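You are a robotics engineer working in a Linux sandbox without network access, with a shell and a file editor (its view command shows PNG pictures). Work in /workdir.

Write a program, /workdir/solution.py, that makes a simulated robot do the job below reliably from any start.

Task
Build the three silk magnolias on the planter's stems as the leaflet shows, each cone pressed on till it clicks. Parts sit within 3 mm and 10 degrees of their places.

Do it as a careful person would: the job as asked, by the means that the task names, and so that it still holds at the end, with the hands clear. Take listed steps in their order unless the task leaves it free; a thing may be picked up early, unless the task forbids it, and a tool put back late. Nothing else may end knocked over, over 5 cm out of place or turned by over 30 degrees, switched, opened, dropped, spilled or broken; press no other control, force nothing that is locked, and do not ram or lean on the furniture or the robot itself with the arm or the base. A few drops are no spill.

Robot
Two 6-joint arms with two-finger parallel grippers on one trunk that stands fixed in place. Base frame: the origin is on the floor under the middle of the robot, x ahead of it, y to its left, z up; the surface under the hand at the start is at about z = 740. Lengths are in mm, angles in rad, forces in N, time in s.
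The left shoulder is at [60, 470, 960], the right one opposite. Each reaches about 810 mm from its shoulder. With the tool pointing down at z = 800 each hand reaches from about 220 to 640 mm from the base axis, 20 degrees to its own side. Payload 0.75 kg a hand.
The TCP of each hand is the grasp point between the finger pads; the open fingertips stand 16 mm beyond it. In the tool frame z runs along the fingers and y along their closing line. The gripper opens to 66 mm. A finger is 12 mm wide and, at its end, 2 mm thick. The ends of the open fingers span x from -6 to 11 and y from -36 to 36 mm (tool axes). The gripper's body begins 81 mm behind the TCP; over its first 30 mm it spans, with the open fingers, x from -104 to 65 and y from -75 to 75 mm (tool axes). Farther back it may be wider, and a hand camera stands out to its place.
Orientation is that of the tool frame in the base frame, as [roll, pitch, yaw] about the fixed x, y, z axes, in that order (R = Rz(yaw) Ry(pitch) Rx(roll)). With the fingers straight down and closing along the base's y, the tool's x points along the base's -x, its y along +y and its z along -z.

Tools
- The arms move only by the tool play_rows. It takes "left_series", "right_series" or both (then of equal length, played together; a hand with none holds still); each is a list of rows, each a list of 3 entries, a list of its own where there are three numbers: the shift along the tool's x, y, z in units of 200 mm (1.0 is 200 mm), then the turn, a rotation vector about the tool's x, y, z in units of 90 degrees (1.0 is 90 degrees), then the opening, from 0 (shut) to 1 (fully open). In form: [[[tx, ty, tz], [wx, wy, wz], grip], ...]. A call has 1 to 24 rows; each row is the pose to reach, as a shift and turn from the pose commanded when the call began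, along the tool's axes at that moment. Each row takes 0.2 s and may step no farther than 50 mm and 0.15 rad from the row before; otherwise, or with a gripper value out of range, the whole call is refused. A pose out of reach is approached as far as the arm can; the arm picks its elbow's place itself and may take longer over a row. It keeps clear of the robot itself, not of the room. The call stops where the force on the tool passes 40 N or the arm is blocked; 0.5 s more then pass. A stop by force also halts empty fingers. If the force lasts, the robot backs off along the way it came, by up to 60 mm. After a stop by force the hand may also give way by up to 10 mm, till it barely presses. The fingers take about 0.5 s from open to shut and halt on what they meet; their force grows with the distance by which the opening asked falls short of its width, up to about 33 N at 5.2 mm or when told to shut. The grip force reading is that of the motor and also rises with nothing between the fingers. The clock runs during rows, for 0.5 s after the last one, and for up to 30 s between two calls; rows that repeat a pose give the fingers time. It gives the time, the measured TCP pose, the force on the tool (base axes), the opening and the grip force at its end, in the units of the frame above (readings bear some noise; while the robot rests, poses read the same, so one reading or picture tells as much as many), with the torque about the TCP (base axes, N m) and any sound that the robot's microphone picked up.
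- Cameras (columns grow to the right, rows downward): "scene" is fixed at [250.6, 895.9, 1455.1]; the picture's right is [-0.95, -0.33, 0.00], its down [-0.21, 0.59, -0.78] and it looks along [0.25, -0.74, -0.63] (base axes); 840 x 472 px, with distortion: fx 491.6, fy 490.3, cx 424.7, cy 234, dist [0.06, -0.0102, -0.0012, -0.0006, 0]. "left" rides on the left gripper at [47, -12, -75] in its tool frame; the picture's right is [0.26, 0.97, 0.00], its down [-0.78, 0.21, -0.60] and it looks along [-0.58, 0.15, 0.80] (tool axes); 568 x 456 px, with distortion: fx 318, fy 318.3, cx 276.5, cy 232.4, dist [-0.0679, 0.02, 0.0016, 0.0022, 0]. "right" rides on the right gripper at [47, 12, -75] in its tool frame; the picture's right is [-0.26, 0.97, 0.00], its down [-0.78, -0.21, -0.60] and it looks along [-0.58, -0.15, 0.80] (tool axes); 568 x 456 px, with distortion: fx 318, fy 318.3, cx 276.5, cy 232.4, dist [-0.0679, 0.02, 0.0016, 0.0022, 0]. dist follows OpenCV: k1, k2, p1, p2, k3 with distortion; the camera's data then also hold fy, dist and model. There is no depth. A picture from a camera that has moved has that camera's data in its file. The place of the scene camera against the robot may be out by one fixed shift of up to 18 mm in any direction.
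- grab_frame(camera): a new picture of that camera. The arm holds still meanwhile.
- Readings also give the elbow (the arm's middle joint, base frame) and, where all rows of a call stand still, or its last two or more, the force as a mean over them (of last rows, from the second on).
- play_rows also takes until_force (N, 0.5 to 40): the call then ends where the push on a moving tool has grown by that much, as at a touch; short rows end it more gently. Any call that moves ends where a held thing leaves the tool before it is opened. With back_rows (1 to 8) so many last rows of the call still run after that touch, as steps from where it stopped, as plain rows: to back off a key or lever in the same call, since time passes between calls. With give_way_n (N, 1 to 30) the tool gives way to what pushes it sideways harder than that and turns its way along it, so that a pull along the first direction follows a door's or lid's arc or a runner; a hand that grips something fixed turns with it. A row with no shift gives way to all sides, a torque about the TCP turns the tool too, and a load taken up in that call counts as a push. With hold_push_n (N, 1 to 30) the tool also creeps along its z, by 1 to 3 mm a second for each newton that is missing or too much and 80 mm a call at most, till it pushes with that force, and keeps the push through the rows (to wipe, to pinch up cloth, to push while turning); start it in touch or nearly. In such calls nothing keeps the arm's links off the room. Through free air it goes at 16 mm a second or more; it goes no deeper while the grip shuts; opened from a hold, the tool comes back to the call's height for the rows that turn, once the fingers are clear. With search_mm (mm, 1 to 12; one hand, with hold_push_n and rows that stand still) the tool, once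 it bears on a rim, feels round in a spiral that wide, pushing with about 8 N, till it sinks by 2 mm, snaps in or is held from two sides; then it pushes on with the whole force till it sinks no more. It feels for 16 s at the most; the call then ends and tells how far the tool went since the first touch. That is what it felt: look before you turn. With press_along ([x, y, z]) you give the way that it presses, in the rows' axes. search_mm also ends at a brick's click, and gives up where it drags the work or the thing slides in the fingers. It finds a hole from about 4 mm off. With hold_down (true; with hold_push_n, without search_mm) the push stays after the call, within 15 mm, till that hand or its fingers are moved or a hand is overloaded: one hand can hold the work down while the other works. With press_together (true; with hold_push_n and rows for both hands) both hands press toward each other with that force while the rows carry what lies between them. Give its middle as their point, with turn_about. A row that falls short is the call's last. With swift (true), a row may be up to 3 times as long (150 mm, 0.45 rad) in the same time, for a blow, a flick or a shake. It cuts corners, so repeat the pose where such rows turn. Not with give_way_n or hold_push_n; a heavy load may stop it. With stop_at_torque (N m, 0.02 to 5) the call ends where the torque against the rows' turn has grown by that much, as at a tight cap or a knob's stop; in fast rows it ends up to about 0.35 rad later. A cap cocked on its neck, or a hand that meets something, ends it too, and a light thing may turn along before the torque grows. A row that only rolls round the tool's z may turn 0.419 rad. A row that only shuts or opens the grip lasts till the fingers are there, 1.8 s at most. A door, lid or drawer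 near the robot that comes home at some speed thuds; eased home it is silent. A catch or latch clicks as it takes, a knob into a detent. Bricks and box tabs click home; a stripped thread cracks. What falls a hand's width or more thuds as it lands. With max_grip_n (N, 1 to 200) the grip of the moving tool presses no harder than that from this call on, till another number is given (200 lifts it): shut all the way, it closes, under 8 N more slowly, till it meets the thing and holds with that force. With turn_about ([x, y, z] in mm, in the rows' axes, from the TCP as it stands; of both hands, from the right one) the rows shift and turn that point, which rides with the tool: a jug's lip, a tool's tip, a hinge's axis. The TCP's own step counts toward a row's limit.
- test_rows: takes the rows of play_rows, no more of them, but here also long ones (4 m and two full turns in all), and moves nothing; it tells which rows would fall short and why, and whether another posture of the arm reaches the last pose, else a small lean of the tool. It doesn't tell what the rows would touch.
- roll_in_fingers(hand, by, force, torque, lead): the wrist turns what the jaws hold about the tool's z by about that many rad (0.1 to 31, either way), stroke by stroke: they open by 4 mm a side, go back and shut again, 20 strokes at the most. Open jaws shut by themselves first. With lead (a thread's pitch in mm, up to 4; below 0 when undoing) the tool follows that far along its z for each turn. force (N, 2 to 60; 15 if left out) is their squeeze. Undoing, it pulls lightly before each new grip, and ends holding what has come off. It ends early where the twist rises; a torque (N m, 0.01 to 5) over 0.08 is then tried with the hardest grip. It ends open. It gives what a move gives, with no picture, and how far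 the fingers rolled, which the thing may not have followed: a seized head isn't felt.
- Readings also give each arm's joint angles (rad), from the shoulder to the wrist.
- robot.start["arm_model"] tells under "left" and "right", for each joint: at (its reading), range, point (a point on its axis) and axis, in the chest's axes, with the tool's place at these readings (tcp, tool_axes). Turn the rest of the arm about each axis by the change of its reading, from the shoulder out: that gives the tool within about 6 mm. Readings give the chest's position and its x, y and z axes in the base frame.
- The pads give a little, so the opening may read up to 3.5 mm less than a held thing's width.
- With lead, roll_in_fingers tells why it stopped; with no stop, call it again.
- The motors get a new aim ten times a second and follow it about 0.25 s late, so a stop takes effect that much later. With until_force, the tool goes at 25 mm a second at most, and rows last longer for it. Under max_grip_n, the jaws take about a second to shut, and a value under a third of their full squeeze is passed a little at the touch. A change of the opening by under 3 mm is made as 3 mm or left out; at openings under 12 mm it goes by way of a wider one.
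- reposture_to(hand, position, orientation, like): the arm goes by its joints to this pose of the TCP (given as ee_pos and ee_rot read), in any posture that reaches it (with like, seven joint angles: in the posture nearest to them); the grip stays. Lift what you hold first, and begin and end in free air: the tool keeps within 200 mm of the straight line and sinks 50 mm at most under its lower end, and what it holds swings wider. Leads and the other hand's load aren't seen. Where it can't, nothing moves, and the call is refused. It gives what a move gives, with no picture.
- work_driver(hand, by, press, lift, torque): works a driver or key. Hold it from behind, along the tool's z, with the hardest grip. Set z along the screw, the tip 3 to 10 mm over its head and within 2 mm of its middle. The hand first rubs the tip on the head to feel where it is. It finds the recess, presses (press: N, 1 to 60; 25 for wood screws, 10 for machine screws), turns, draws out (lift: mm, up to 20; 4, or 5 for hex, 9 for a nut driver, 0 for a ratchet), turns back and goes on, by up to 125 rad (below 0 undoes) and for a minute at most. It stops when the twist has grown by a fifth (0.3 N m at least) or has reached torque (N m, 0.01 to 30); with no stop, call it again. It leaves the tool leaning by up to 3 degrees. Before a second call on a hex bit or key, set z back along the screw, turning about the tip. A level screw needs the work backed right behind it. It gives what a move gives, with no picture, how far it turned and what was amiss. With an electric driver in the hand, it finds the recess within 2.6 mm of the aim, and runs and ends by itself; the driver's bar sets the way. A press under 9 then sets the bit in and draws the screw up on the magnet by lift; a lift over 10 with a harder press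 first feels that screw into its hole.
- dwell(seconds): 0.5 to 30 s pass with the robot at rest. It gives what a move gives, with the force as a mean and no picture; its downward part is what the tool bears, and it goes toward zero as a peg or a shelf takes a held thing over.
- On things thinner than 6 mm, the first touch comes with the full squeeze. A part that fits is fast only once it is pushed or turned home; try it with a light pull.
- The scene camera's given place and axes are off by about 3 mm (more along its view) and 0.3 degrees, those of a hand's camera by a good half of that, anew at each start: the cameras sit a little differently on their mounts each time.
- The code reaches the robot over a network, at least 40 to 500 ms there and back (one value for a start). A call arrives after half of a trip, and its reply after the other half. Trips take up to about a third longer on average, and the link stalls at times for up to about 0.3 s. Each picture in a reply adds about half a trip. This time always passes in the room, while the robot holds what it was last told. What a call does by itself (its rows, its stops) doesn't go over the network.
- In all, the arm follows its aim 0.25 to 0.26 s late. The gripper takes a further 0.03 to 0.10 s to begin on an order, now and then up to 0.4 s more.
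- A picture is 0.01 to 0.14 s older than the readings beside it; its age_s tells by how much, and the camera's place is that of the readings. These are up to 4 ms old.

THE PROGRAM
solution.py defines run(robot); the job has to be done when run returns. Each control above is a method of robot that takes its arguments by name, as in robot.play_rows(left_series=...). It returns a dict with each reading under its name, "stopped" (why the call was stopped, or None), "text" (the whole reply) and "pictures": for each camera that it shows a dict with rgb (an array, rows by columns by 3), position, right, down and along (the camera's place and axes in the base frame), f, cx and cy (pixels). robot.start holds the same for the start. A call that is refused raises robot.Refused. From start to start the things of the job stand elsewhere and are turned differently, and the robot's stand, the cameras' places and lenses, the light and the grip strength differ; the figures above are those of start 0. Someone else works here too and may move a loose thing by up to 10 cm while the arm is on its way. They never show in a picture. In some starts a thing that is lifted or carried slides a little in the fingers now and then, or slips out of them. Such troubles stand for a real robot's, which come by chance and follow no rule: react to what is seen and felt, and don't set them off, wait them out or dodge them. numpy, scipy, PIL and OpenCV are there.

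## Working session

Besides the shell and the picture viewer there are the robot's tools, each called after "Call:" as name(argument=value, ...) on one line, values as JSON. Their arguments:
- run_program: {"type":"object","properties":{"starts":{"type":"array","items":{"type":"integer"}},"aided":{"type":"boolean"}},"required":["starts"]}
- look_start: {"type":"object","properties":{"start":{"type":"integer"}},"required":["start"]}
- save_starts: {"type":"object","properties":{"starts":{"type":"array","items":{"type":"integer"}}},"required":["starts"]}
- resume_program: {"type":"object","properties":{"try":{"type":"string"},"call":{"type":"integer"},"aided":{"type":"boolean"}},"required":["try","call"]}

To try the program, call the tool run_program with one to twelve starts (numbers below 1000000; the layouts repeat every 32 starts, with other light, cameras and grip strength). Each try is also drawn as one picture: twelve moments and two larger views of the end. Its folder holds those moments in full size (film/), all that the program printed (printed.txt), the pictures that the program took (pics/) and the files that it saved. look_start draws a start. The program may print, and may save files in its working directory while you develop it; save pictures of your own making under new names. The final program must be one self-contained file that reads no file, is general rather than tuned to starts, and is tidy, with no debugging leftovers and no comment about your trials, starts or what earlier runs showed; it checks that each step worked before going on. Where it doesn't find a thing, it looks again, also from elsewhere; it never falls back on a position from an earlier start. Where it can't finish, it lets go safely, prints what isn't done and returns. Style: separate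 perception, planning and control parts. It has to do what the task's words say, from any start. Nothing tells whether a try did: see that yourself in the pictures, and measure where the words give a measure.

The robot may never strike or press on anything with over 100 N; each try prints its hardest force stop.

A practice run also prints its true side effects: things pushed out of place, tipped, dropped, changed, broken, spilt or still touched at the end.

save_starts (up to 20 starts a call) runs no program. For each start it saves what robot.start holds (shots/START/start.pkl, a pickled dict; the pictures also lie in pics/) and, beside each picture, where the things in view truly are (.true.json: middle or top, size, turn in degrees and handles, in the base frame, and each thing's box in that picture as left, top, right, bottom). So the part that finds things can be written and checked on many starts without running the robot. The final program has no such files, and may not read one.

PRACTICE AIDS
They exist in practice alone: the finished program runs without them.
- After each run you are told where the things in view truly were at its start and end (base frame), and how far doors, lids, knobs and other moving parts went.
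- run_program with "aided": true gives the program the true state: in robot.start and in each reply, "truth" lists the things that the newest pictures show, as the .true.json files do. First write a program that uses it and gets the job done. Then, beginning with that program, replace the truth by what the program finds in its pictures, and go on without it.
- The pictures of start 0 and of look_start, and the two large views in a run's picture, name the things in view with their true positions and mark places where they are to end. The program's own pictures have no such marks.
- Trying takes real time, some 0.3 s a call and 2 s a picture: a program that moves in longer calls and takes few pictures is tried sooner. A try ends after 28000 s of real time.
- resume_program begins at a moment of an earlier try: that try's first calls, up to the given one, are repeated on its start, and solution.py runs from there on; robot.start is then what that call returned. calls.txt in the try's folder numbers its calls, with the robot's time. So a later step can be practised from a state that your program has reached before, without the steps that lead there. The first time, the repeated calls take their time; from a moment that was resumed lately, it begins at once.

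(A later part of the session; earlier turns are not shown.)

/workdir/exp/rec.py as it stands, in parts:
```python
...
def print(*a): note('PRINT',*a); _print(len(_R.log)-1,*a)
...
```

Call:
run_program(starts=[1,2,6,7,11,13,21,26], aided=true)

```text
start 1: the program ran to its end; ended at 1091 s after 615 calls; force stops 2, the hardest at 40 N; side effects: none; picture: runs/017_start1/film.png
truly, at the start (base frame, mm): stem planter middle [547.0, 29.0, 847.0], turned -120.0 degrees; leaf pair middle [559.0, 224.0, 746.0], turned -5.0 degrees; wide petal ring middle [333.0, 315.0, 751.0], turned -77.0 degrees; narrow petal ring middle [449.0, -382.0, 756.0], turned -101.0 degrees; stamen ring middle [325.0, 68.0, 745.0], turned -176.0 degrees; leaf pair middle [541.0, -196.0, 746.0], turned 43.0 degrees; wide petal ring middle [337.0, 181.0, 751.0], turned 2.0 degrees; narrow petal ring middle [563.0, -438.0, 756.0], turned -66.0 degrees; stamen ring middle [321.0, -50.0, 745.0], turned -170.0 degrees; leaf pair middle [599.0, -322.0, 746.0], turned -35.0 degrees; wide petal ring middle [510.0, 339.0, 751.0], turned -89.0 degrees; narrow petal ring middle [320.0, -226.0, 756.0], turned 48.0 degrees; stamen ring middle [441.0, 234.0, 745.0], turned 51.0 degrees; flower cone middle [414.0, -273.0, 748.0], turned -46.0 degrees; flower cone middle [380.0, -123.0, 748.0], turned 64.0 degrees; flower cone middle [376.0, 41.0, 748.0], turned -155.0 degrees
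truly, at the end (base frame, mm): stem planter middle [547.0, 29.0, 847.0], turned -120.0 degrees; leaf pair middle [610.0, 135.0, 861.0], turned 56.0 degrees; wide petal ring middle [610.0, 137.0, 878.0], turned 61.0 degrees; narrow petal ring middle [485.0, -78.0, 895.0], turned 123.0 degrees; stamen ring middle [548.0, 28.0, 941.0], turned 99.0 degrees; leaf pair middle [485.0, -79.0, 861.0], turned 63.0 degrees; wide petal ring middle [546.0, 29.0, 923.0], turned 180.0 degrees; narrow petal ring middle [548.0, 30.0, 940.0], turned 59.0 degrees; stamen ring middle [485.0, -79.0, 896.0], turned -93.0 degrees; leaf pair middle [548.0, 29.0, 906.0], turned 52.0 degrees; wide petal ring middle [487.0, -78.0, 878.0], turned 4.0 degrees; narrow petal ring middle [609.0, 137.0, 895.0], turned 120.0 degrees; stamen ring middle [610.0, 136.0, 896.0], turned 176.0 degrees; flower cone middle [485.0, -79.0, 914.0], turned 159.0 degrees; flower cone middle [547.0, 29.0, 959.0], turned -136.0 degrees; flower cone middle [609.0, 136.0, 914.0], turned 108.0 degrees
111 the wide petal ring isn't where it was
187 a pin doesn't show through the hole
195 the left arm was stopped: stopped in row 1 (left hand): the force on the tool passed its limit at 40 N (the readings are from after the stop); the commanded pose is now the measured one
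322 the pink narrow petal ring sits too far askew in the fingers
339 the pink narrow petal ring sits too far askew in the fingers
354 the pink narrow petal ring sits too far askew in the fingers
361 the right arm was stopped: stopped in row 1 (right hand): the force on the tool passed its limit at 40 N (the readings are from after the stop); the commanded pose is now the measured one
394 the pink narrow petal ring sits too far askew in the fingers
571 the cone isn't where it was
588 the cone doesn't sit well in the fingers

start 2: the program ran to its end; ended at 1443 s after 682 calls; force stops 0; side effects: none; picture: runs/017_start2/film.png
truly, at the start (base frame, mm): stem planter middle [519.0, -52.0, 847.0], turned -94.0 degrees; leaf pair middle [654.0, 104.0, 746.0], turned -66.0 degrees; wide petal ring middle [344.0, 343.0, 751.0], turned -84.0 degrees; narrow petal ring middle [336.0, -279.0, 756.0], turned -61.0 degrees; stamen ring middle [416.0, -102.0, 745.0], turned -79.0 degrees; leaf pair middle [498.0, -279.0, 746.0], turned 6.0 degrees; wide petal ring middle [358.0, 182.0, 751.0], turned -57.0 degrees; narrow petal ring middle [484.0, -410.0, 756.0], turned -114.0 degrees; stamen ring middle [289.0, -74.0, 745.0], turned 174.0 degrees; leaf pair middle [647.0, -254.0, 746.0], turned 103.0 degrees; wide petal ring middle [537.0, 202.0, 751.0], turned -172.0 degrees; narrow petal ring middle [316.0, -165.0, 756.0], turned 78.0 degrees; stamen ring middle [355.0, 78.0, 745.0], turned -78.0 degrees; flower cone middle [628.0, -35.0, 748.0], turned -147.0 degrees; flower cone middle [360.0, 12.0, 748.0], turned -30.0 degrees; flower cone middle [409.0, -47.0, 748.0], turned -73.0 degrees
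truly, at the end (base frame, mm): stem planter middle [448.0, -89.0, 847.0], turned -68.0 degrees; leaf pair middle [448.0, -88.0, 906.0], turned -69.0 degrees; wide petal ring middle [403.0, 27.0, 878.0], turned 51.0 degrees; narrow petal ring middle [494.0, -203.0, 895.0], turned 110.0 degrees; stamen ring middle [494.0, -204.0, 896.0], turned 7.0 degrees; leaf pair middle [495.0, -203.0, 861.0], turned -71.0 degrees; wide petal ring middle [449.0, -87.0, 923.0], turned 51.0 degrees; narrow petal ring middle [447.0, -87.0, 940.0], turned 109.0 degrees; stamen ring middle [448.0, -88.0, 941.0], turned 94.0 degrees; leaf pair middle [402.0, 26.0, 861.0], turned 110.0 degrees; wide petal ring middle [497.0, -204.0, 878.0], turned -8.0 degrees; narrow petal ring middle [401.0, 27.0, 895.0], turned 112.0 degrees; stamen ring middle [402.0, 26.0, 896.0], turned -89.0 degrees; flower cone middle [495.0, -204.0, 914.0], turned -40.0 degrees; flower cone middle [402.0, 26.0, 914.0], turned -141.0 degrees; flower cone middle [448.0, -89.0, 959.0], turned 180.0 degrees
81 a line is out of the right arm's reach
251 the right arm was stopped: stopped in row 4 (right hand): the held thing left the tool; the commanded pose is now the measured one
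402 a pin doesn't show through the hole

start 6: the program ran to its end; ended at 1194 s after 647 calls; force stops 0; side effects: none; picture: runs/017_start6/film.png
truly, at the start (base frame, mm): stem planter middle [523.0, 117.0, 847.0], turned 91.0 degrees; leaf pair middle [629.0, 257.0, 746.0], turned 119.0 degrees; wide petal ring middle [388.0, 446.0, 751.0], turned 89.0 degrees; narrow petal ring middle [378.0, -180.0, 756.0], turned 22.0 degrees; stamen ring middle [446.0, -12.0, 745.0], turned -35.0 degrees; leaf pair middle [521.0, -124.0, 746.0], turned 100.0 degrees; wide petal ring middle [362.0, 296.0, 751.0], turned -9.0 degrees; narrow petal ring middle [726.0, -260.0, 756.0], turned -74.0 degrees; stamen ring middle [306.0, -10.0, 745.0], turned -28.0 degrees; leaf pair middle [626.0, -208.0, 746.0], turned -84.0 degrees; wide petal ring middle [546.0, 433.0, 751.0], turned -8.0 degrees; narrow petal ring middle [407.0, 159.0, 756.0], turned -156.0 degrees; stamen ring middle [430.0, 37.0, 745.0], turned 98.0 degrees; flower cone middle [385.0, -17.0, 748.0], turned 117.0 degrees; flower cone middle [619.0, 52.0, 748.0], turned -30.0 degrees; flower cone middle [447.0, -285.0, 748.0], turned -41.0 degrees
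truly, at the end (base frame, mm): stem planter middle [458.0, 100.0, 847.0], turned 76.0 degrees; leaf pair middle [488.0, 220.0, 861.0], turned 74.0 degrees; wide petal ring middle [487.0, 221.0, 878.0], turned 133.0 degrees; narrow petal ring middle [427.0, -21.0, 895.0], turned -104.0 degrees; stamen ring middle [428.0, -20.0, 896.0], turned -25.0 degrees; leaf pair middle [427.0, -21.0, 861.0], turned 76.0 degrees; wide petal ring middle [458.0, 101.0, 923.0], turned 77.0 degrees; narrow petal ring middle [457.0, 100.0, 940.0], turned -167.0 degrees; stamen ring middle [489.0, 220.0, 896.0], turned -7.0 degrees; leaf pair middle [458.0, 100.0, 906.0], turned -104.0 degrees; wide petal ring middle [428.0, -19.0, 878.0], turned 76.0 degrees; narrow petal ring middle [489.0, 221.0, 895.0], turned 74.0 degrees; stamen ring middle [458.0, 100.0, 941.0], turned 155.0 degrees; flower cone middle [488.0, 220.0, 914.0], turned 83.0 degrees; flower cone middle [458.0, 100.0, 959.0], turned -125.0 degrees; flower cone middle [427.0, -20.0, 914.0], turned -64.0 degrees
347 the pink narrow petal ring sits too far askew in the fingers
376 a pin doesn't show through the hole
401 the pink narrow petal ring sits too far askew in the fingers
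614 the cone isn't where it was

start 7: the program ran to its end; ended at 791 s after 458 calls; force stops 0; side effects: none; picture: runs/017_start7/film.png
truly, at the start (base frame, mm): stem planter middle [518.0, 29.0, 847.0], turned -156.0 degrees; leaf pair middle [587.0, 243.0, 746.0], turned 121.0 degrees; wide petal ring middle [324.0, 452.0, 751.0], turned 6.0 degrees; narrow petal ring middle [461.0, -341.0, 756.0], turned 170.0 degrees; stamen ring middle [303.0, 201.0, 745.0], turned 156.0 degrees; leaf pair middle [605.0, -150.0, 746.0], turned 8.0 degrees; wide petal ring middle [381.0, 307.0, 751.0], turned -67.0 degrees; narrow petal ring middle [336.0, -129.0, 756.0], turned 163.0 degrees; stamen ring middle [276.0, 8.0, 745.0], turned 25.0 degrees; leaf pair middle [673.0, -242.0, 746.0], turned -26.0 degrees; wide petal ring middle [680.0, 433.0, 751.0], turned 33.0 degrees; narrow petal ring middle [305.0, 94.0, 756.0], turned -113.0 degrees; stamen ring middle [379.0, -241.0, 745.0], turned -173.0 degrees; flower cone middle [471.0, -162.0, 748.0], turned -144.0 degrees; flower cone middle [464.0, -249.0, 748.0], turned -106.0 degrees; flower cone middle [466.0, -99.0, 748.0], turned -175.0 degrees
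truly, at the end (base frame, mm): stem planter middle [518.0, 29.0, 847.0], turned -156.0 degrees; leaf pair middle [632.0, 79.0, 861.0], turned 25.0 degrees; wide petal ring middle [404.0, -20.0, 878.0], turned 144.0 degrees; narrow petal ring middle [407.0, -21.0, 895.0], turned 27.0 degrees; stamen ring middle [631.0, 80.0, 896.0], turned -25.0 degrees; leaf pair middle [405.0, -21.0, 861.0], turned 25.0 degrees; wide petal ring middle [519.0, 31.0, 923.0], turned 82.0 degrees; narrow petal ring middle [518.0, 29.0, 940.0], turned 145.0 degrees; stamen ring middle [519.0, 30.0, 941.0], turned 59.0 degrees; leaf pair middle [519.0, 29.0, 906.0], turned 24.0 degrees; wide petal ring middle [634.0, 80.0, 878.0], turned 26.0 degrees; narrow petal ring middle [633.0, 79.0, 895.0], turned -38.0 degrees; stamen ring middle [405.0, -21.0, 896.0], turned 2.0 degrees; flower cone middle [632.0, 79.0, 914.0], turned 87.0 degrees; flower cone middle [405.0, -21.0, 914.0], turned 160.0 degrees; flower cone middle [518.0, 29.0, 959.0], turned -137.0 degrees
51 the fingers missed the cone
110 the leaf pair sits too far askew in the fingers
117 the leaf pair or its neighbours lie otherwise than planned
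278 the pink narrow petal ring sits too far askew in the fingers

start 11: the program ran to its end; ended at 1355 s after 763 calls; force stops 4, the hardest at 40 N; side effects: none; picture: runs/017_start11/film.png
truly, at the start (base frame, mm): stem planter middle [531.0, 17.0, 847.0], turned -91.0 degrees; leaf pair middle [524.0, 237.0, 746.0], turned -3.0 degrees; wide petal ring middle [402.0, 335.0, 751.0], turned -85.0 degrees; narrow petal ring middle [335.0, -323.0, 756.0], turned -122.0 degrees; stamen ring middle [635.0, 160.0, 745.0], turned -112.0 degrees; leaf pair middle [610.0, -251.0, 746.0], turned 3.0 degrees; wide petal ring middle [333.0, 198.0, 751.0], turned 79.0 degrees; narrow petal ring middle [481.0, -363.0, 756.0], turned -158.0 degrees; stamen ring middle [425.0, 190.0, 745.0], turned -25.0 degrees; leaf pair middle [621.0, -364.0, 746.0], turned -116.0 degrees; wide petal ring middle [665.0, 338.0, 751.0], turned -73.0 degrees; narrow petal ring middle [375.0, -49.0, 756.0], turned -83.0 degrees; stamen ring middle [453.0, 128.0, 745.0], turned 72.0 degrees; flower cone middle [627.0, -34.0, 748.0], turned 0.0 degrees; flower cone middle [452.0, -213.0, 748.0], turned 155.0 degrees; flower cone middle [391.0, -130.0, 748.0], turned 157.0 degrees
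truly, at the end (base frame, mm): stem planter middle [531.0, 17.0, 847.0], turned -91.0 degrees; leaf pair middle [533.0, 140.0, 861.0], turned 88.0 degrees; wide petal ring middle [534.0, 141.0, 878.0], turned 29.0 degrees; narrow petal ring middle [529.0, -105.0, 895.0], turned 85.0 degrees; stamen ring middle [533.0, 141.0, 896.0], turned -86.0 degrees; leaf pair middle [531.0, 17.0, 906.0], turned -94.0 degrees; wide petal ring middle [531.0, 15.0, 923.0], turned -91.0 degrees; narrow petal ring middle [530.0, 18.0, 940.0], turned 88.0 degrees; stamen ring middle [530.0, 17.0, 941.0], turned -90.0 degrees; leaf pair middle [529.0, -107.0, 861.0], turned -119.0 degrees; wide petal ring middle [529.0, -108.0, 878.0], turned -91.0 degrees; narrow petal ring middle [533.0, 140.0, 895.0], turned -90.0 degrees; stamen ring middle [529.0, -107.0, 896.0], turned 72.0 degrees; flower cone middle [627.0, -34.0, 748.0], turned 0.0 degrees; flower cone middle [533.0, 141.0, 914.0], turned 56.0 degrees; flower cone middle [529.0, -107.0, 914.0], turned -79.0 degrees
50 the left arm was stopped: stopped in row 4 (left hand): the force on the tool passed its limit at 40 N (the readings are from after the stop); the commanded pose is now the measured one
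55 the left arm was stopped: out of reach
74 the left arm was stopped: stopped in row 4 (left hand): the force on the tool passed its limit at 40 N (the readings are from after the stop); the commanded pose is now the measured one
79 the left arm was stopped: out of reach
98 the left arm was stopped: stopped in row 4 (left hand): the force on the tool passed its limit at 40 N (the readings are from after the stop); the commanded pose is now the measured one
103 the left arm was stopped: out of reach
123 the left arm was stopped: stopped in row 3 (left hand): the force on the tool passed its limit at 40 N (the readings are from after the stop); the commanded pose is now the measured one
128 the left arm was stopped: out of reach
248 a pin doesn't show through the hole
399 the leaf pair won't go onto the pin
495 the right arm was stopped: out of reach
500 the wide petal ring isn't where it was
763 Not done: stem 2 still lacks: cone

start 13: the program ran to its end; ended at 1168 s after 565 calls; force stops 0; side effects: none; picture: runs/017_start13/film.png
truly, at the start (base frame, mm): stem planter middle [550.0, 125.0, 847.0], turned -93.0 degrees; leaf pair middle [681.0, 291.0, 746.0], turned -37.0 degrees; wide petal ring middle [461.0, 478.0, 751.0], turned -101.0 degrees; narrow petal ring middle [434.0, -226.0, 756.0], turned -55.0 degrees; stamen ring middle [348.0, 460.0, 745.0], turned 64.0 degrees; leaf pair middle [537.0, -105.0, 746.0], turned 23.0 degrees; wide petal ring middle [371.0, 328.0, 751.0], turned -99.0 degrees; narrow petal ring middle [557.0, -200.0, 756.0], turned -180.0 degrees; stamen ring middle [404.0, 98.0, 745.0], turned -88.0 degrees; leaf pair middle [711.0, -271.0, 746.0], turned -140.0 degrees; wide petal ring middle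 [634.0, 466.0, 751.0], turned -180.0 degrees; narrow petal ring middle [367.0, -37.0, 756.0], turned 49.0 degrees; stamen ring middle [425.0, 211.0, 745.0], turned -57.0 degrees; flower cone middle [669.0, 119.0, 748.0], turned -101.0 degrees; flower cone middle [665.0, 193.0, 748.0], turned 142.0 degrees; flower cone middle [449.0, 41.0, 748.0], turned -66.0 degrees
truly, at the end (base frame, mm): stem planter middle [550.0, 125.0, 847.0], turned -93.0 degrees; leaf pair middle [555.0, 249.0, 861.0], turned -93.0 degrees; wide petal ring middle [556.0, 250.0, 878.0], turned 28.0 degrees; narrow petal ring middle [544.0, 3.0, 895.0], turned 87.0 degrees; stamen ring middle [556.0, 249.0, 896.0], turned -163.0 degrees; leaf pair middle [549.0, 126.0, 906.0], turned 87.0 degrees; wide petal ring middle [549.0, 127.0, 923.0], turned 87.0 degrees; narrow petal ring middle [549.0, 125.0, 940.0], turned -154.0 degrees; stamen ring middle [544.0, 1.0, 896.0], turned -94.0 degrees; leaf pair middle [544.0, 2.0, 861.0], turned -92.0 degrees; wide petal ring middle [543.0, 1.0, 878.0], turned -152.0 degrees; narrow petal ring middle [556.0, 250.0, 895.0], turned 86.0 degrees; stamen ring middle [549.0, 125.0, 941.0], turned -174.0 degrees; flower cone middle [669.0, 119.0, 748.0], turned -101.0 degrees; flower cone middle [555.0, 249.0, 914.0], turned 54.0 degrees; flower cone middle [544.0, 1.0, 914.0], turned 154.0 degrees
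145 the cone isn't where it was
192 the fingers missed the leaf pair
223 the leaf pair isn't where it was
497 the cone or its neighbours lie otherwise than planned
565 Not done: stem 2 still lacks: cone

start 21: the program ran to its end; ended at 767 s after 437 calls; force stops 0; side effects: none; picture: runs/017_start21/film.png
truly, at the start (base frame, mm): stem planter middle [536.0, 74.0, 847.0], turned -93.0 degrees; leaf pair middle [606.0, 299.0, 746.0], turned -40.0 degrees; wide petal ring middle [398.0, 428.0, 751.0], turned -98.0 degrees; narrow petal ring middle [325.0, -276.0, 756.0], turned -95.0 degrees; stamen ring middle [335.0, 57.0, 745.0], turned 82.0 degrees; leaf pair middle [645.0, 43.0, 746.0], turned -102.0 degrees; wide petal ring middle [370.0, 230.0, 751.0], turned -132.0 degrees; narrow petal ring middle [568.0, -261.0, 756.0], turned 93.0 degrees; stamen ring middle [288.0, -129.0, 745.0], turned 64.0 degrees; leaf pair middle [410.0, -261.0, 746.0], turned -90.0 degrees; wide petal ring middle [545.0, 435.0, 751.0], turned -95.0 degrees; narrow petal ring middle [371.0, -128.0, 756.0], turned 154.0 degrees; stamen ring middle [317.0, 110.0, 745.0], turned -97.0 degrees; flower cone middle [405.0, -2.0, 748.0], turned -38.0 degrees; flower cone middle [713.0, -190.0, 748.0], turned 5.0 degrees; flower cone middle [544.0, -109.0, 748.0], turned -36.0 degrees
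truly, at the end (base frame, mm): stem planter middle [473.0, 93.0, 847.0], turned -121.0 degrees; leaf pair middle [537.0, 200.0, 861.0], turned -122.0 degrees; wide petal ring middle [411.0, -12.0, 878.0], turned 62.0 degrees; narrow petal ring middle [409.0, -12.0, 895.0], turned 118.0 degrees; stamen ring middle [335.0, 57.0, 745.0], turned 82.0 degrees; leaf pair middle [645.0, 43.0, 746.0], turned -102.0 degrees; wide petal ring middle [370.0, 230.0, 751.0], turned -132.0 degrees; narrow petal ring middle [568.0, -261.0, 756.0], turned 93.0 degrees; stamen ring middle [537.0, 200.0, 896.0], turned 146.0 degrees; leaf pair middle [410.0, -13.0, 861.0], turned 62.0 degrees; wide petal ring middle [538.0, 200.0, 878.0], turned -4.0 degrees; narrow petal ring middle [535.0, 200.0, 895.0], turned -179.0 degrees; stamen ring middle [410.0, -13.0, 896.0], turned 15.0 degrees; flower cone middle [332.0, -27.0, 747.0], turned -144.0 degrees; flower cone middle [536.0, 200.0, 914.0], turned 95.0 degrees; flower cone middle [410.0, -13.0, 914.0], turned 142.0 degrees
289 the narrow petal ring or its neighbours lie otherwise than planned
437 Not done: stem 2 still lacks: leaf pair, pink wide petal ring, pink narrow petal ring, stamen ring, cone

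start 26: the program ran to its end; ended at 1392 s after 668 calls; force stops 0; side effects: none; picture: runs/017_start26/film.png
truly, at the start (base frame, mm): stem planter middle [583.0, 118.0, 847.0], turned 112.0 degrees; leaf pair middle [509.0, 307.0, 746.0], turned -5.0 degrees; wide petal ring middle [406.0, 445.0, 751.0], turned -88.0 degrees; narrow petal ring middle [361.0, -285.0, 756.0], turned 130.0 degrees; stamen ring middle [285.0, -120.0, 745.0], turned 153.0 degrees; leaf pair middle [491.0, -124.0, 746.0], turned -64.0 degrees; wide petal ring middle [310.0, 212.0, 751.0], turned 113.0 degrees; narrow petal ring middle [531.0, -299.0, 756.0], turned -104.0 degrees; stamen ring middle [345.0, -120.0, 745.0], turned 56.0 degrees; leaf pair middle [681.0, -191.0, 746.0], turned -79.0 degrees; wide petal ring middle [547.0, 425.0, 751.0], turned 151.0 degrees; narrow petal ring middle [378.0, -22.0, 756.0], turned -82.0 degrees; stamen ring middle [300.0, 1.0, 745.0], turned 29.0 degrees; flower cone middle [437.0, 152.0, 748.0], turned 89.0 degrees; flower cone middle [590.0, -83.0, 748.0], turned -6.0 degrees; flower cone middle [441.0, 106.0, 748.0], turned -147.0 degrees
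truly, at the end (base frame, mm): stem planter middle [546.0, 129.0, 847.0], turned 99.0 degrees; leaf pair middle [526.0, 251.0, 861.0], turned 98.0 degrees; wide petal ring middle [528.0, 251.0, 878.0], turned 38.0 degrees; narrow petal ring middle [566.0, 5.0, 895.0], turned -81.0 degrees; stamen ring middle [566.0, 6.0, 896.0], turned -31.0 degrees; leaf pair middle [547.0, 129.0, 906.0], turned 99.0 degrees; wide petal ring middle [546.0, 127.0, 923.0], turned -81.0 degrees; narrow petal ring middle [547.0, 128.0, 940.0], turned -19.0 degrees; stamen ring middle [546.0, 128.0, 941.0], turned 96.0 degrees; leaf pair middle [566.0, 6.0, 861.0], turned 99.0 degrees; wide petal ring middle [566.0, 8.0, 878.0], turned 99.0 degrees; narrow petal ring middle [527.0, 250.0, 895.0], turned -81.0 degrees; stamen ring middle [527.0, 251.0, 896.0], turned 120.0 degrees; flower cone middle [566.0, 6.0, 914.0], turned -132.0 degrees; flower cone middle [546.0, 129.0, 959.0], turned -138.0 degrees; flower cone middle [527.0, 251.0, 914.0], turned 72.0 degrees
72 the cone doesn't sit well in the fingers
133 the leaf pair isn't where it was
153 a pin doesn't show through the hole
284 a pin doesn't show through the hole
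413 the narrow petal ring sits too far askew in the fingers
```

```bash
cd /workdir && cat > tr.py <<'E'
import sys,re,glob
pat=sys.argv[2] if len(sys.argv)>2 else ''
n=int(sys.argv[3]) if len(sys.argv)>3 else 6
after=int(sys.argv[4]) if len(sys.argv)>4 else 0
for f in sorted(glob.glob(f'runs/{sys.argv[1]}/notes.txt')):
    L=[re.sub(r'array\(|\)|  +',lambda m:' ' if m[0][0]==' ' else '',l.rstrip())[:150] for l in open(f)]
    for i,l in enumerate(L):
        if ('PRINT' in l or 'CRASH' in l) and re.search(pat,l):
            j=max([k for k in range(i) if 'MOVE' in L[k] or 'SHIFT' in L[k]] or [0])
            print('--',f.split('/')[1]); print('\n'.join([L[j]]+[x for x in L[max(j+1,i-n):i+1+after] if 'EVENT stopped' not in x]))
E
python3 tr.py '017*' 'askew' 3
```

```text
-- 017_start1
312 533 MOVE pink narrow petal ring [ 565. -435.] right [275. 40.] -> 0 3.7
317 541 grip 12.0 [ 565. -433.9 753.1]
319 543 hold ([ 1.1, 0.9, -3.1], '1.3' w 12.0 TRUE d[-2. -4. 8.] yaw-3 tilt5
322 552 hold ([-0.4, -0.1, 1.5], '3.2' w 12.0 TRUE d[-2. -0. 10.] yaw-1 tilt3
322 552 PRINT the pink narrow petal ring sits too far askew in the fingers
-- 017_start1
331 574 MOVE pink narrow petal ring [ 547. -295.] right [240. 40.] -> 0 3.9
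333 576 refind ([-2.4, 0.1], '1' TRUE d[-4. -1. 10.] yaw-1 tilt0
337 583 grip 12.6 [ 544.2 -295.3 752.5]
339 585 hold ([ 0.5, 0.6, -0.8], '8.7' w 12.6 TRUE d[-4. -2. 11.] yaw-2 tilt6
339 585 PRINT the pink narrow petal ring sits too far askew in the fingers
-- 017_start1
344 594 MOVE pink narrow petal ring [ 549. -295.] right [95. 40.] -> 0 3.6
346 601 refind ([-1.1, 1.3], '1' TRUE d[-4. -1. 10.] yaw-0 tilt0
352 609 grip 12.0 [ 547.5 -293. 753.5]
354 611 hold ([ 0.3, 0.9, -3.2], '8.0' w 12.0 TRUE d[-4. -1. 8.] yaw1 tilt8
354 611 PRINT the pink narrow petal ring sits too far askew in the fingers
-- 017_start1
384 688 MOVE pink narrow petal ring [ 547. -294.] right [95. 40.] -> 0 3.6
386 694 refind ([0.4, 0.1], '0' TRUE d[-2. -2. 10.] yaw-1 tilt0
392 702 grip 11.9 [ 547.7 -292.9 753.7]
394 704 hold ([ 0.9, 0.9, -3. ], '8.5' w 11.9 TRUE d[-3. -4. 8.] yaw-1 tilt9
394 704 PRINT the pink narrow petal ring sits too far askew in the fingers
-- 017_start26
403 875 MOVE narrow petal ring [ 359. -285.] right [195. 35.] -> -1 2.3
405 878 refind ([0.7, 0.3], '0' TRUE d[ 1. -0. 10.] yaw0 tilt0
411 889 grip 12.2 [ 360.5 -285.4 751.9]
413 891 hold ([-0.5, 0.2, -0.6], '1.3' w 12.2 TRUE d[ 1. -0. 10.] yaw9 tilt1
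413 891 PRINT the narrow petal ring sits too far askew in the fingers
-- 017_start6
337 664 MOVE pink narrow petal ring [ 725. -260.] right [25. 40.] -> 0 4.0
339 669 refind ([0.2, 0.1], '0' TRUE d[ 0. -0. 10.] yaw-1 tilt0
345 678 grip 12.6 [ 725.4 -261.6 752.9]
347 680 hold ([-1. , 0.3, -1.5], '2.8' w 12.6 TRUE d[-1. -1. 11.] yaw-5 tilt7
347 680 PRINT the pink narrow petal ring sits too far askew in the fingers
-- 017_start6
393 774 MOVE pink narrow petal ring [ 501. -175.] right [270. 40.] -> 0 4.0
395 778 refind ([0.3, 0.2], '-3' TRUE d[-1. 2. 10.] yaw1 tilt0
399 784 grip 12.2 [ 502. -174.9 753.5]
401 786 hold ([ 0.8, 0.8, -2.7], '0.2' w 12.0 TRUE d[-1. 2. 8.] yaw-5 tilt5
401 786 PRINT the pink narrow petal ring sits too far askew in the fingers
-- 017_start7
96 165 MOVE leaf pair [ 668. -240.] right [35. 35.] -> 0 2.0
104 177 grip 12.5 [ 668.1 -239.9 753.2]
106 179 hold ([ 0.1, 0.1, -0.6], '0.4' w 12.5 TRUE d[ 5. -1. -0.] yaw1 tilt1
110 191 hold ([-0.2, 0. , -0.4], '-0.2' w 12.3 TRUE d[ 6. -1. -0.] yaw3 tilt0
110 191 PRINT the leaf pair sits too far askew in the fingers
-- 017_start7
268 453 MOVE pink narrow petal ring [ 333. -129.] right [160. 35.] -> 0 1.9
273 460 grip 12.2 [ 334. -128.5 752.9]
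275 462 hold ([ 0.7, 0.3, -0.9], '1.4' w 12.2 TRUE d[ 3. -0. 9.] yaw1 tilt3
278 470 hold ([-0.6, 0.1, 0.9], '3.5' w 12.1 TRUE d[ 5. -0. 9.] yaw0 tilt4
278 470 PRINT the pink narrow petal ring sits too far askew in the fingers
```

```bash
cd /workdir && python3 tr.py '017*' "isn't where|missed|sit well|otherwise" 3
```

```text
-- 017_start1
109 190 MOVE wide petal ring [334. 317.] left [190. 25.] -> 1 0.6
111 192 refind None TRUE d[47. -5. 5.] yaw1 tilt0
111 192 PRINT the wide petal ring isn't where it was
-- 017_start1
566 990 MOVE cone [ 425. -249.] right [ 0. -40.] -> 0 2.6
568 995 pinS [-0.4 -1. ]
571 1002 refind None TRUE d[-5. -4. -1.] yaw-90 tilt92
571 1002 PRINT the cone isn't where it was
-- 017_start1
575 1015 MOVE cone [ 422. -252.] right [ 0. -40.] -> 0 2.6
580 1026 refind ([-0.2, -0.6], '2' TRUE d[-2. -0. -1.] yaw-88 tilt92
586 1034 grip 13.6 [ 421.7 -254.1 750.9]
588 1036 hold None w 13.6 TRUE d[-3. -2. 2.] yaw-103 tilt84
588 1036 PRINT the cone doesn't sit well in the fingers
-- 017_start11
496 905 MOVE wide petal ring [350. 66.] right [150. 25.] -> -1 0.8
500 914 refind None TRUE d[13. 1. 5.] yaw3 tilt0
500 914 PRINT the wide petal ring isn't where it was
-- 017_start13
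142 364 MOVE cone [661. 195.] left [160. 30.] -> [530. 380.] 10.8
145 372 refind None TRUE d[ 4. -2. 0.] yaw0 tilt92
145 372 PRINT the cone isn't where it was
-- 017_start13
185 456 MOVE leaf pair [ 534. -104.] right [340. 35.] -> -1 1.7
187 460 refind ([-0.4, -0.4], '0' TRUE d[ 3. -1. 0.] yaw-1 tilt0
191 467 grip 0.0 [ 533.8 -104.9 752.6]
192 468 PRINT the fingers missed the leaf pair
-- 017_start13
221 520 MOVE leaf pair [ 534. -104.] right [170. -25.] -> [455. -55.] 6.6
223 527 refind None TRUE d[ 99. -16. 0.] yaw8 tilt0
223 527 PRINT the leaf pair isn't where it was
-- 017_start13
493 1028 MOVE cone [531. 380.] left [ 0. -40.] -> 1 2.7
495 1033 pinS [0.3 0.2]
497 1038 refind ([-2.9, -0.7], '-27' TRUE d[ 5. -2. -1.] yaw88 tilt92
497 1038 PRINT the cone or its neighbours lie otherwise than planned
-- 017_start21
287 509 MOVE narrow petal ring [458. 395.] left [290. 25.] -> 1 0.4
289 513 refind ([-2.1, -1.6], '-23' TRUE d[ 3. 1. 10.] yaw-0 tilt0
289 513 PRINT the narrow petal ring or its neighbours lie otherwise than planned
-- 017_start26
63 151 MOVE cone [588. -82.] right [10. 30.] -> [ 320. -190.] 6.5
65 155 refind ([-1.3, 0.1], '2' TRUE d[ 3. -1. 0.] yaw-2 tilt92
70 164 grip 15.1 [587.3 -81.5 749.3]
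72 167 hold None w 15.1 TRUE d[ 4. -2. -0.] yaw-50 tilt92
72 167 PRINT the cone doesn't sit well in the fingers
-- 017_start26
131 289 MOVE leaf pair [ 489. -123.] right [135. 35.] -> -1 2.6
133 293 refind None TRUE d[-73. -21. 0.] yaw-4 tilt0
133 293 PRINT the leaf pair isn't where it was
-- 017_start6
608 1114 MOVE cone [501. 380.] left [ 0. -40.] -> 0 2.6
611 1121 pinS [0.6 0.1]
614 1128 refind None TRUE d[ 4. -4. -1.] yaw-87 tilt92
614 1128 PRINT the cone isn't where it was
-- 017_start7
42 61 MOVE cone [461. -99.] right [180. -5.] -> [ 545. -250.] 5.1
44 77 refind ([0.2, 0.2], '-3' TRUE d[ 5. -0. 0.] yaw1 tilt92
50 85 grip 0.0 [459.7 -99.2 747.4]
51 86 PRINT the fingers missed the cone
-- 017_start7
115 203 MOVE leaf pair [ 579. -204.] right [55. 40.] -> 0 3.9
117 206 refind ([-0.8, -0.7], '4' TRUE d[ 4. -1. 0.] yaw-1 tilt0
117 206 PRINT the leaf pair or its neighbours lie otherwise than planned
```

```bash
cd /workdir && python3 tr.py '017*' "pin doesn|won't go" 9 0 | cut -c1-130
```

```text
-- 017_start1
157 279 MOVE pink wide petal ring [337. 182.] left [155. 30.] -> 0 1.1
160 286 refind ([ 0.4, -0.1], '0' TRUE d[-1. -1. 5.] yaw0 tilt0
164 292 grip 12.0 [336.9 182.9 753.7]
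166 294 hold ([ 0.7, 0.4, -0.6], '0.4' w 12.0 TRUE d[-1. -1. 5.] yaw0 tilt0
169 302 hold ([-0.3, 0.1, 0.5], '-0.5' w 12.0 TRUE d[-3. -1. 6.] yaw-0 tilt0
176 309 pin [ 0.8 -0. ]
179 313 sink [ 0.6 -0.6 -0.7] elbow 0.69
180 315 sink [ 1.6 -1.1 -0.9] elbow 0.68
182 316 hold ([ 0.4, -0.3, -2.7], '-10.2' w 12.0 TRUE d[-3. -2. 4.] yaw-0 tilt1
187 322 pin None
187 322 PRINT a pin doesn't show through the hole
-- 017_start11
227 487 MOVE leaf pair [ 603. -256.] right [100. 40.] -> 0 5.3
229 492 refind ([0.2, 1. ], '1' TRUE d[7. 4. 0.] yaw0 tilt0
235 499 grip 12.3 [ 603.6 -256.8 751.7]
237 501 hold ([-0.2, -0. , -2.2], '0.2' w 12.3 TRUE d[6. 4. 1.] yaw-3 tilt1
241 516 hold ([ 0. , -0. , -0.2], '-0.4' w 12.3 TRUE d[ 5. 4. -0.] yaw-0 tilt1
248 522 pin None
248 522 PRINT a pin doesn't show through the hole
-- 017_start11
268 574 MOVE leaf pair [ 574. -279.] right [120. 35.] -> 0 1.8
366 692 hold ([-0.2, -0.1, 0.5], '-0.1' w 12.2 TRUE d[ 5. 4. -2.] yaw1 tilt0
373 699 pin None
380 706 sink [1.5 2.6 1.2] elbow 0.73
381 708 sink [2.2 3.6 1. ] elbow 0.73
383 710 hold ([-0. , -0. , 0.1], '0.2' w 12.2 TRUE d[ 5. 4. -2.] yaw1 tilt0
389 714 pin None
396 722 sink [2.8 1.5 0.2] elbow 0.72
397 724 sink [ 4.7 1.3 -0.5] elbow 0.71
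399 725 hold ([-0.1, -0.1, 0.4], '0.6' w 12.2 TRUE d[ 5. 4. -1.] yaw1 tilt1
399 725 PRINT the leaf pair won't go onto the pin
-- 017_start2
379 880 MOVE pink wide petal ring [356. 185.] left [180. 35.] -> 0 2.1
381 883 refind ([ 0.1, -0. ], '-1' TRUE d[ 2. -3. 5.] yaw-1 tilt0
384 889 grip 12.2 [357.5 184. 751.4]
386 891 hold ([-0.6, 0.6, -1.2], '-0.2' w 12.2 TRUE d[ 1. -4. 5.] yaw-1 tilt0
389 901 hold ([-0.1, 0.1, -0.1], '-0.1' w 12.0 TRUE d[-0. -1. 5.] yaw-1 tilt0
396 910 pin [ 1. -1.8]
402 916 pin None
402 916 PRINT a pin doesn't show through the hole
-- 017_start26
137 305 MOVE leaf pair [ 679. -190.] right [140. 40.] -> -1 3.9
140 315 refind ([-0.3, -0.7], '0' TRUE d[ 3. -0. 0.] yaw-1 tilt0
145 324 grip 13.0 [ 677.4 -191.3 753.2]
147 327 hold ([ 0.3, 0.2, -0.9], '-0.1' w 13.0 TRUE d[ 2. -0. -0.] yaw-1 tilt1
149 333 hold ([ 0.1, 0. , -0.3], '-0.4' w 13.0 TRUE d[ 3. -0. 0.] yaw-0 tilt1
153 338 pin None
153 338 PRINT a pin doesn't show through the hole
-- 017_start26
257 578 MOVE wide petal ring [546. 426.] left [295. 35.] -> -1 2.7
259 583 refind ([-0.2, 0.4], '0' TRUE d[ 1. -1. 5.] yaw-0 tilt0
262 589 grip 12.2 [545.7 426.6 752.3]
264 592 hold ([-0. , 0.5, -0.3], '0.3' w 12.2 TRUE d[ 1. -1. 5.] yaw0 tilt0
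268 606 hold ([-0.1, 0. , 0.1], '-0.2' w 12.2 TRUE d[ 2. -2. 6.] yaw-0 tilt0
273 613 pin [-0.2 0.2]
274 615 sink [ 1. -1. -2.6] elbow 0.67
275 617 sink [ 1.5 -1.2 -4.2] elbow 0.67
277 619 hold ([-0.3, -0. , -0.1], '-4.3' w 12.2 TRUE d[ 1. -2. 6.] yaw1 tilt4
284 628 pin None
284 628 PRINT a pin doesn't show through the hole
-- 017_start6
353 695 MOVE pink narrow petal ring [ 515. -175.] right [290. 40.] -> 0 3.7
356 703 refind ([-1.8, 0.8], '-2' TRUE d[ 2. 1. 10.] yaw0 tilt0
360 709 grip 12.6 [ 514.1 -174.5 753.5]
362 711 hold ([ 0.8, 0.4, -0.1], '0.2' w 12.6 TRUE d[ 1. 2. 10.] yaw-2 tilt1
366 724 hold ([-0. , -0. , 0.2], '0.8' w 12.5 TRUE d[-1. 3. 10.] yaw-1 tilt0
373 731 pin [-1.4 0.2]
376 734 pin None
376 734 PRINT a pin doesn't show through the hole
```

```bash
cd /workdir && python3 tr.py '017_start[12]' "stopped|line is" 5 4 | cut -c1-150;  python3 tr.py '017_start11' "stopped" 7 1 | cut -c1-150 | sed -n '1,22p;78,200p'; grep -h "SHIFT\|shifted\|planter" runs/017_start{2,6,13,21,26}/notes.txt | cut -c1-150
```

```text
-- 017_start1
157 279 MOVE pink wide petal ring [337. 182.] left [155. 30.] -> 0 1.1
182 316 hold ([ 0.4, -0.3, -2.7], '-10.2' w 12.0 TRUE d[-3. -2. 4.] yaw-0 tilt1
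187 322 pin None
187 322 PRINT a pin doesn't show through the hole
194 337 lower [ 1. -0.8 4.6]
195 338 PRINT the left arm was stopped: stopped in row 1 (left hand: the force on the tool passed its limit at 40 N (the readings are from after the s
199 344 look left [ 389. 155. 1066.] missing [('wide petal ring', True, 1]
202 351 look right [ 567. -171. 1140.] missing [('wide petal ring', True, 1]
205 359 look left [ 485. 257. 1062.] missing [('wide petal ring', True, 1]
208 365 look right [ 454. -248. 1116.] missing [('wide petal ring', True, 1]
-- 017_start1
344 594 MOVE pink narrow petal ring [ 549. -295.] right [95. 40.] -> 0 3.6
352 609 grip 12.0 [ 547.5 -293. 753.5]
354 611 hold ([ 0.3, 0.9, -3.2], '8.0' w 12.0 TRUE d[-4. -1. 8.] yaw1 tilt8
354 611 PRINT the pink narrow petal ring sits too far askew in the fingers
360 624 lower [2.4 0. 2.2]
361 625 PRINT the right arm was stopped: stopped in row 1 (right hand: the force on the tool passed its limit at 40 N (the readings are from after the
366 635 look left [ 303. 302. 1079.] missing [('narrow petal ring', True, 1]
368 640 look left [ 561. 584. 1080.] missing [('narrow petal ring', True, 1]
370 646 look left [ 255. 247. 1078.] missing [('narrow petal ring', True, 1]
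372 652 look left [ 630. 587. 1085.] missing [('narrow petal ring', True, 1]
-- 017_start2
72 183 SHIFT right [519.98 -50.64 1.5 ] [466.36 -5.65 1.08]
78 214 grip 5.7 [518.7 -52. 941.2]
79 216 push 5.5 [518.9 -51.9 941.1] [18.1, 14.1, -0.5]
80 217 push 11.0 [518.7 -51.9 941.2] [12.2, 9.3, -8.6]
81 218 PRINT a line is out of the right arm's reach
84 222 look right [ 564. -174. 1157.] missing []
87 230 look right [ 406. -119. 1093.] missing []
90 238 look right [ 482. -56. 1098.] missing []
92 242 look right [ 495. -219. 1155.] missing []
-- 017_start2
225 575 MOVE leaf pair [ 471. -310.] right [200. 25.] -> -1 0.6
245 607 sink [ 0.1 -0. -5.8] elbow 1.01
245 607 entered [ 0.1 -0. -5.8] pinerr [ 0.13 -0.33 0. ]
248 613 lower [0.7 0.5 1.6]
250 614 turn 0 [] TRUE d[-3. -2. -2.] yaw-1 tilt0
251 617 PRINT the right arm was stopped: stopped in row 4 (right hand: the held thing left the tool; the commanded pose is now the measured one
252 619 MOVE leaf pair [ 649. -251.] right [140. 25.] -> 1 1.0
255 625 refind ([ 0.4, -0.2], '0' TRUE d[-2. -2. 0.] yaw-1 tilt0
258 631 grip 12.7 [ 649.4 -251.8 752.8]
260 633 hold ([ 0.5, 0.4, -1.3], '-0.0' w 12.7 TRUE d[-2. -2. -1.] yaw-1 tilt0
-- 017_start11
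42 59 SHIFT left [526.19 13.28 1.55] [506.19 47.92 1.34]
46 97 grip 5.7 [526.3 12.6 942.1]
47 98 push 5.5 [526.2 12.6 942.1] [-3.9, 5.0, -0.8]
48 100 push 11.0 [527.1 12.5 942.4] [0.4, 0.5, -4.4]
50 102 PRINT the left arm was stopped: stopped in row 4 (left hand: the force on the tool passed its limit at 40 N (the readings are from after the st
54 110 look left [ 564. 176. 1136.] missing []
-- 017_start11
42 59 SHIFT left [526.19 13.28 1.55] [506.19 47.92 1.34]
46 97 grip 5.7 [526.3 12.6 942.1]
47 98 push 5.5 [526.2 12.6 942.1] [-3.9, 5.0, -0.8]
48 100 push 11.0 [527.1 12.5 942.4] [0.4, 0.5, -4.4]
50 102 PRINT the left arm was stopped: stopped in row 4 (left hand: the force on the tool passed its limit at 40 N (the readings are from after the st
54 110 look left [ 564. 176. 1136.] missing []
55 113 PRINT the left arm was stopped: out of reach
58 121 look left [ 563. 175. 1138.] missing []
-- 017_start11
67 144 SHIFT left [526.05 13.27 1.55] [506.05 47.91 1.34]
70 168 grip 5.7 [525.9 12.9 944.9]
71 169 push 5.5 [526.1 12.8 945. ] [12.2, -9.2, -3.5]
72 170 push 11.0 [525.8 12.9 945.1] [-2.0, 1.9, -14.9]
74 172 PRINT the left arm was stopped: stopped in row 4 (left hand: the force on the tool passed its limit at 40 N (the readings are from after the st
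42 72 planter 18 [519.98 -50.64   1.5 ] 1210 0.89 [([519.0, -52.0, 847.0], -94.0, 0)]
72 183 SHIFT right [519.98 -50.64   1.5 ] [466.36  -5.65   1.08]
92 242 planter 4 [519.86 -50.32   1.5 ] 528 0.88 [([519.0, -52.0, 847.0], -94.0, 0)]
92 242 SHIFT right [519.86 -50.32   1.5 ] [439.99 -79.39   1.5 ]
108 293   shifted [447.23 -89.08   1.5 ]
117 315 planter 4 [442.43 -83.33   2.14] 556 0.92 [([441.0, -85.0, 847.0], -57.0, 0)]
129 348 SHIFT right [442.43 -83.33   2.14] [ 473.07 -109.04    1.93]
142 380   shifted [ 479.24 -114.96    1.93]
153 410 planter 4 [ 478.93 -114.91    1.97] 511 0.86 [([478.0, -117.0, 847.0], -67.0, 0)]
153 410 SHIFT right [ 478.93 -114.91    1.97] [448.28 -89.19   1.97]
165 443   shifted [443.53 -81.86   1.97]
175 470 planter 4 [449.79 -87.21   1.96] 555 0.89 [([449.0, -89.0, 847.0], -68.0, 0)]
419 963 planter 4 [449.27 -87.1    1.96] 286 0.89 [([448.0, -89.0, 847.0], -68.0, 0)]
42 64 planter 18 [523.17 115.74   1.59] 1176 0.88 [([523.0, 117.0, 847.0], 91.0, 0)]
86 188 SHIFT left [523.17 115.74   1.59] [457.39  91.8    1.59]
98 221   shifted [446.5   79.51   1.59]
109 248 planter 4 [508.74 102.07   1.65] 528 0.91 [([509.0, 103.0, 847.0], 95.0, 0)]
109 248 SHIFT left [508.74 102.07   1.65] [453.74 102.07   1.65]
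121 275   shifted [450.29  99.57   1.65]
129 293 planter 4 [457.54  98.33   1.32] 565 0.91 [([458.0, 100.0, 847.0], 76.0, 0)]
393 774 planter 4 [457.35  98.44   1.33] 264 0.87 [([458.0, 100.0, 847.0], 76.0, 0)]
42 68 planter 18 [546.71 126.25   1.53] 1255 0.84 [([550.0, 125.0, 847.0], -93.0, 0)]
42 68 SHIFT left [546.71 126.25   1.53] [506.71 126.25   1.74]
54 120   shifted [509.15 128.82   1.74]
63 142 planter 4 [546.5  126.14   1.53] 548 0.89 [([550.0, 125.0, 847.0], -93.0, 0)]
63 142 SHIFT left [546.5  126.14   1.53] [506.5  126.14   1.74]
78 192   shifted [510.35 128.28   1.74]
87 213 planter 4 [546.4  126.28   1.53] 526 0.86 [([550.0, 125.0, 847.0], -93.0, 0)]
87 213 SHIFT left [546.4  126.28   1.53] [506.4  126.28   1.74]
99 257   shifted [510.09 128.96   1.74]
108 278 planter 4 [546.32 126.29   1.53] 530 0.86 [([550.0, 125.0, 847.0], -93.0, 0)]
108 278 SHIFT left [546.32 126.29   1.53] [506.32 126.29   1.74]
120 319   shifted [506.75 128.8    1.74]
129 340 planter 4 [546.17 126.31   1.53] 538 0.87 [([550.0, 125.0, 847.0], -93.0, 0)]
42 57 planter 18 [535.37  73.89   1.53] 1320 0.89 [([536.0, 74.0, 847.0], -93.0, 0)]
55 100 SHIFT left [535.37  73.89   1.53] [469.59  97.83   1.53]
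68 131   shifted [467.83 101.99   1.53]
76 144 planter 4 [472.19  92.87   1.04] 520 0.87 [([473.0, 93.0, 847.0], -121.0, 0)]
76 144 SHIFT left [472.19  92.87   1.04] [453.04 108.94   1.04]
89 175   shifted [454.88 111.2    1.04]
97 191 planter 4 [472.29  92.86   1.04] 534 0.89 [([473.0, 93.0, 847.0], -121.0, 0)]
97 191 SHIFT left [472.29  92.86   1.04] [453.14 108.93   1.04]
109 216   shifted [454.03 110.96   1.04]
117 232 planter 4 [472.28  92.93   1.04] 533 0.89 [([473.0, 93.0, 847.0], -121.0, 0)]
117 232 SHIFT left [472.28  92.93   1.04] [453.13 109.     1.04]
130 260   shifted [455.07 112.25   1.04]
138 272 planter 4 [472.38  92.96   1.04] 551 0.89 [([473.0, 93.0, 847.0], -121.0, 0)]
42 76 planter 18 [580.64 118.62   1.95] 1314 0.83 [([583.0, 118.0, 847.0], 112.0, 0)]
42 76 SHIFT left [580.64 118.62   1.95] [540.64 118.62   1.74]
54 125   shifted [548.02 131.42   1.74]
62 144 planter 4 [543.96 129.62   1.73] 576 0.90 [([546.0, 129.0, 847.0], 99.0, 0)]
170 387 planter 4 [543.86 129.32   1.73] 421 0.89 [([546.0, 129.0, 847.0], 99.0, 0)]
305 693 planter 4 [543.7  130.05   1.74] 236 0.73 [([546.0, 129.0, 847.0], 99.0, 0)]
```

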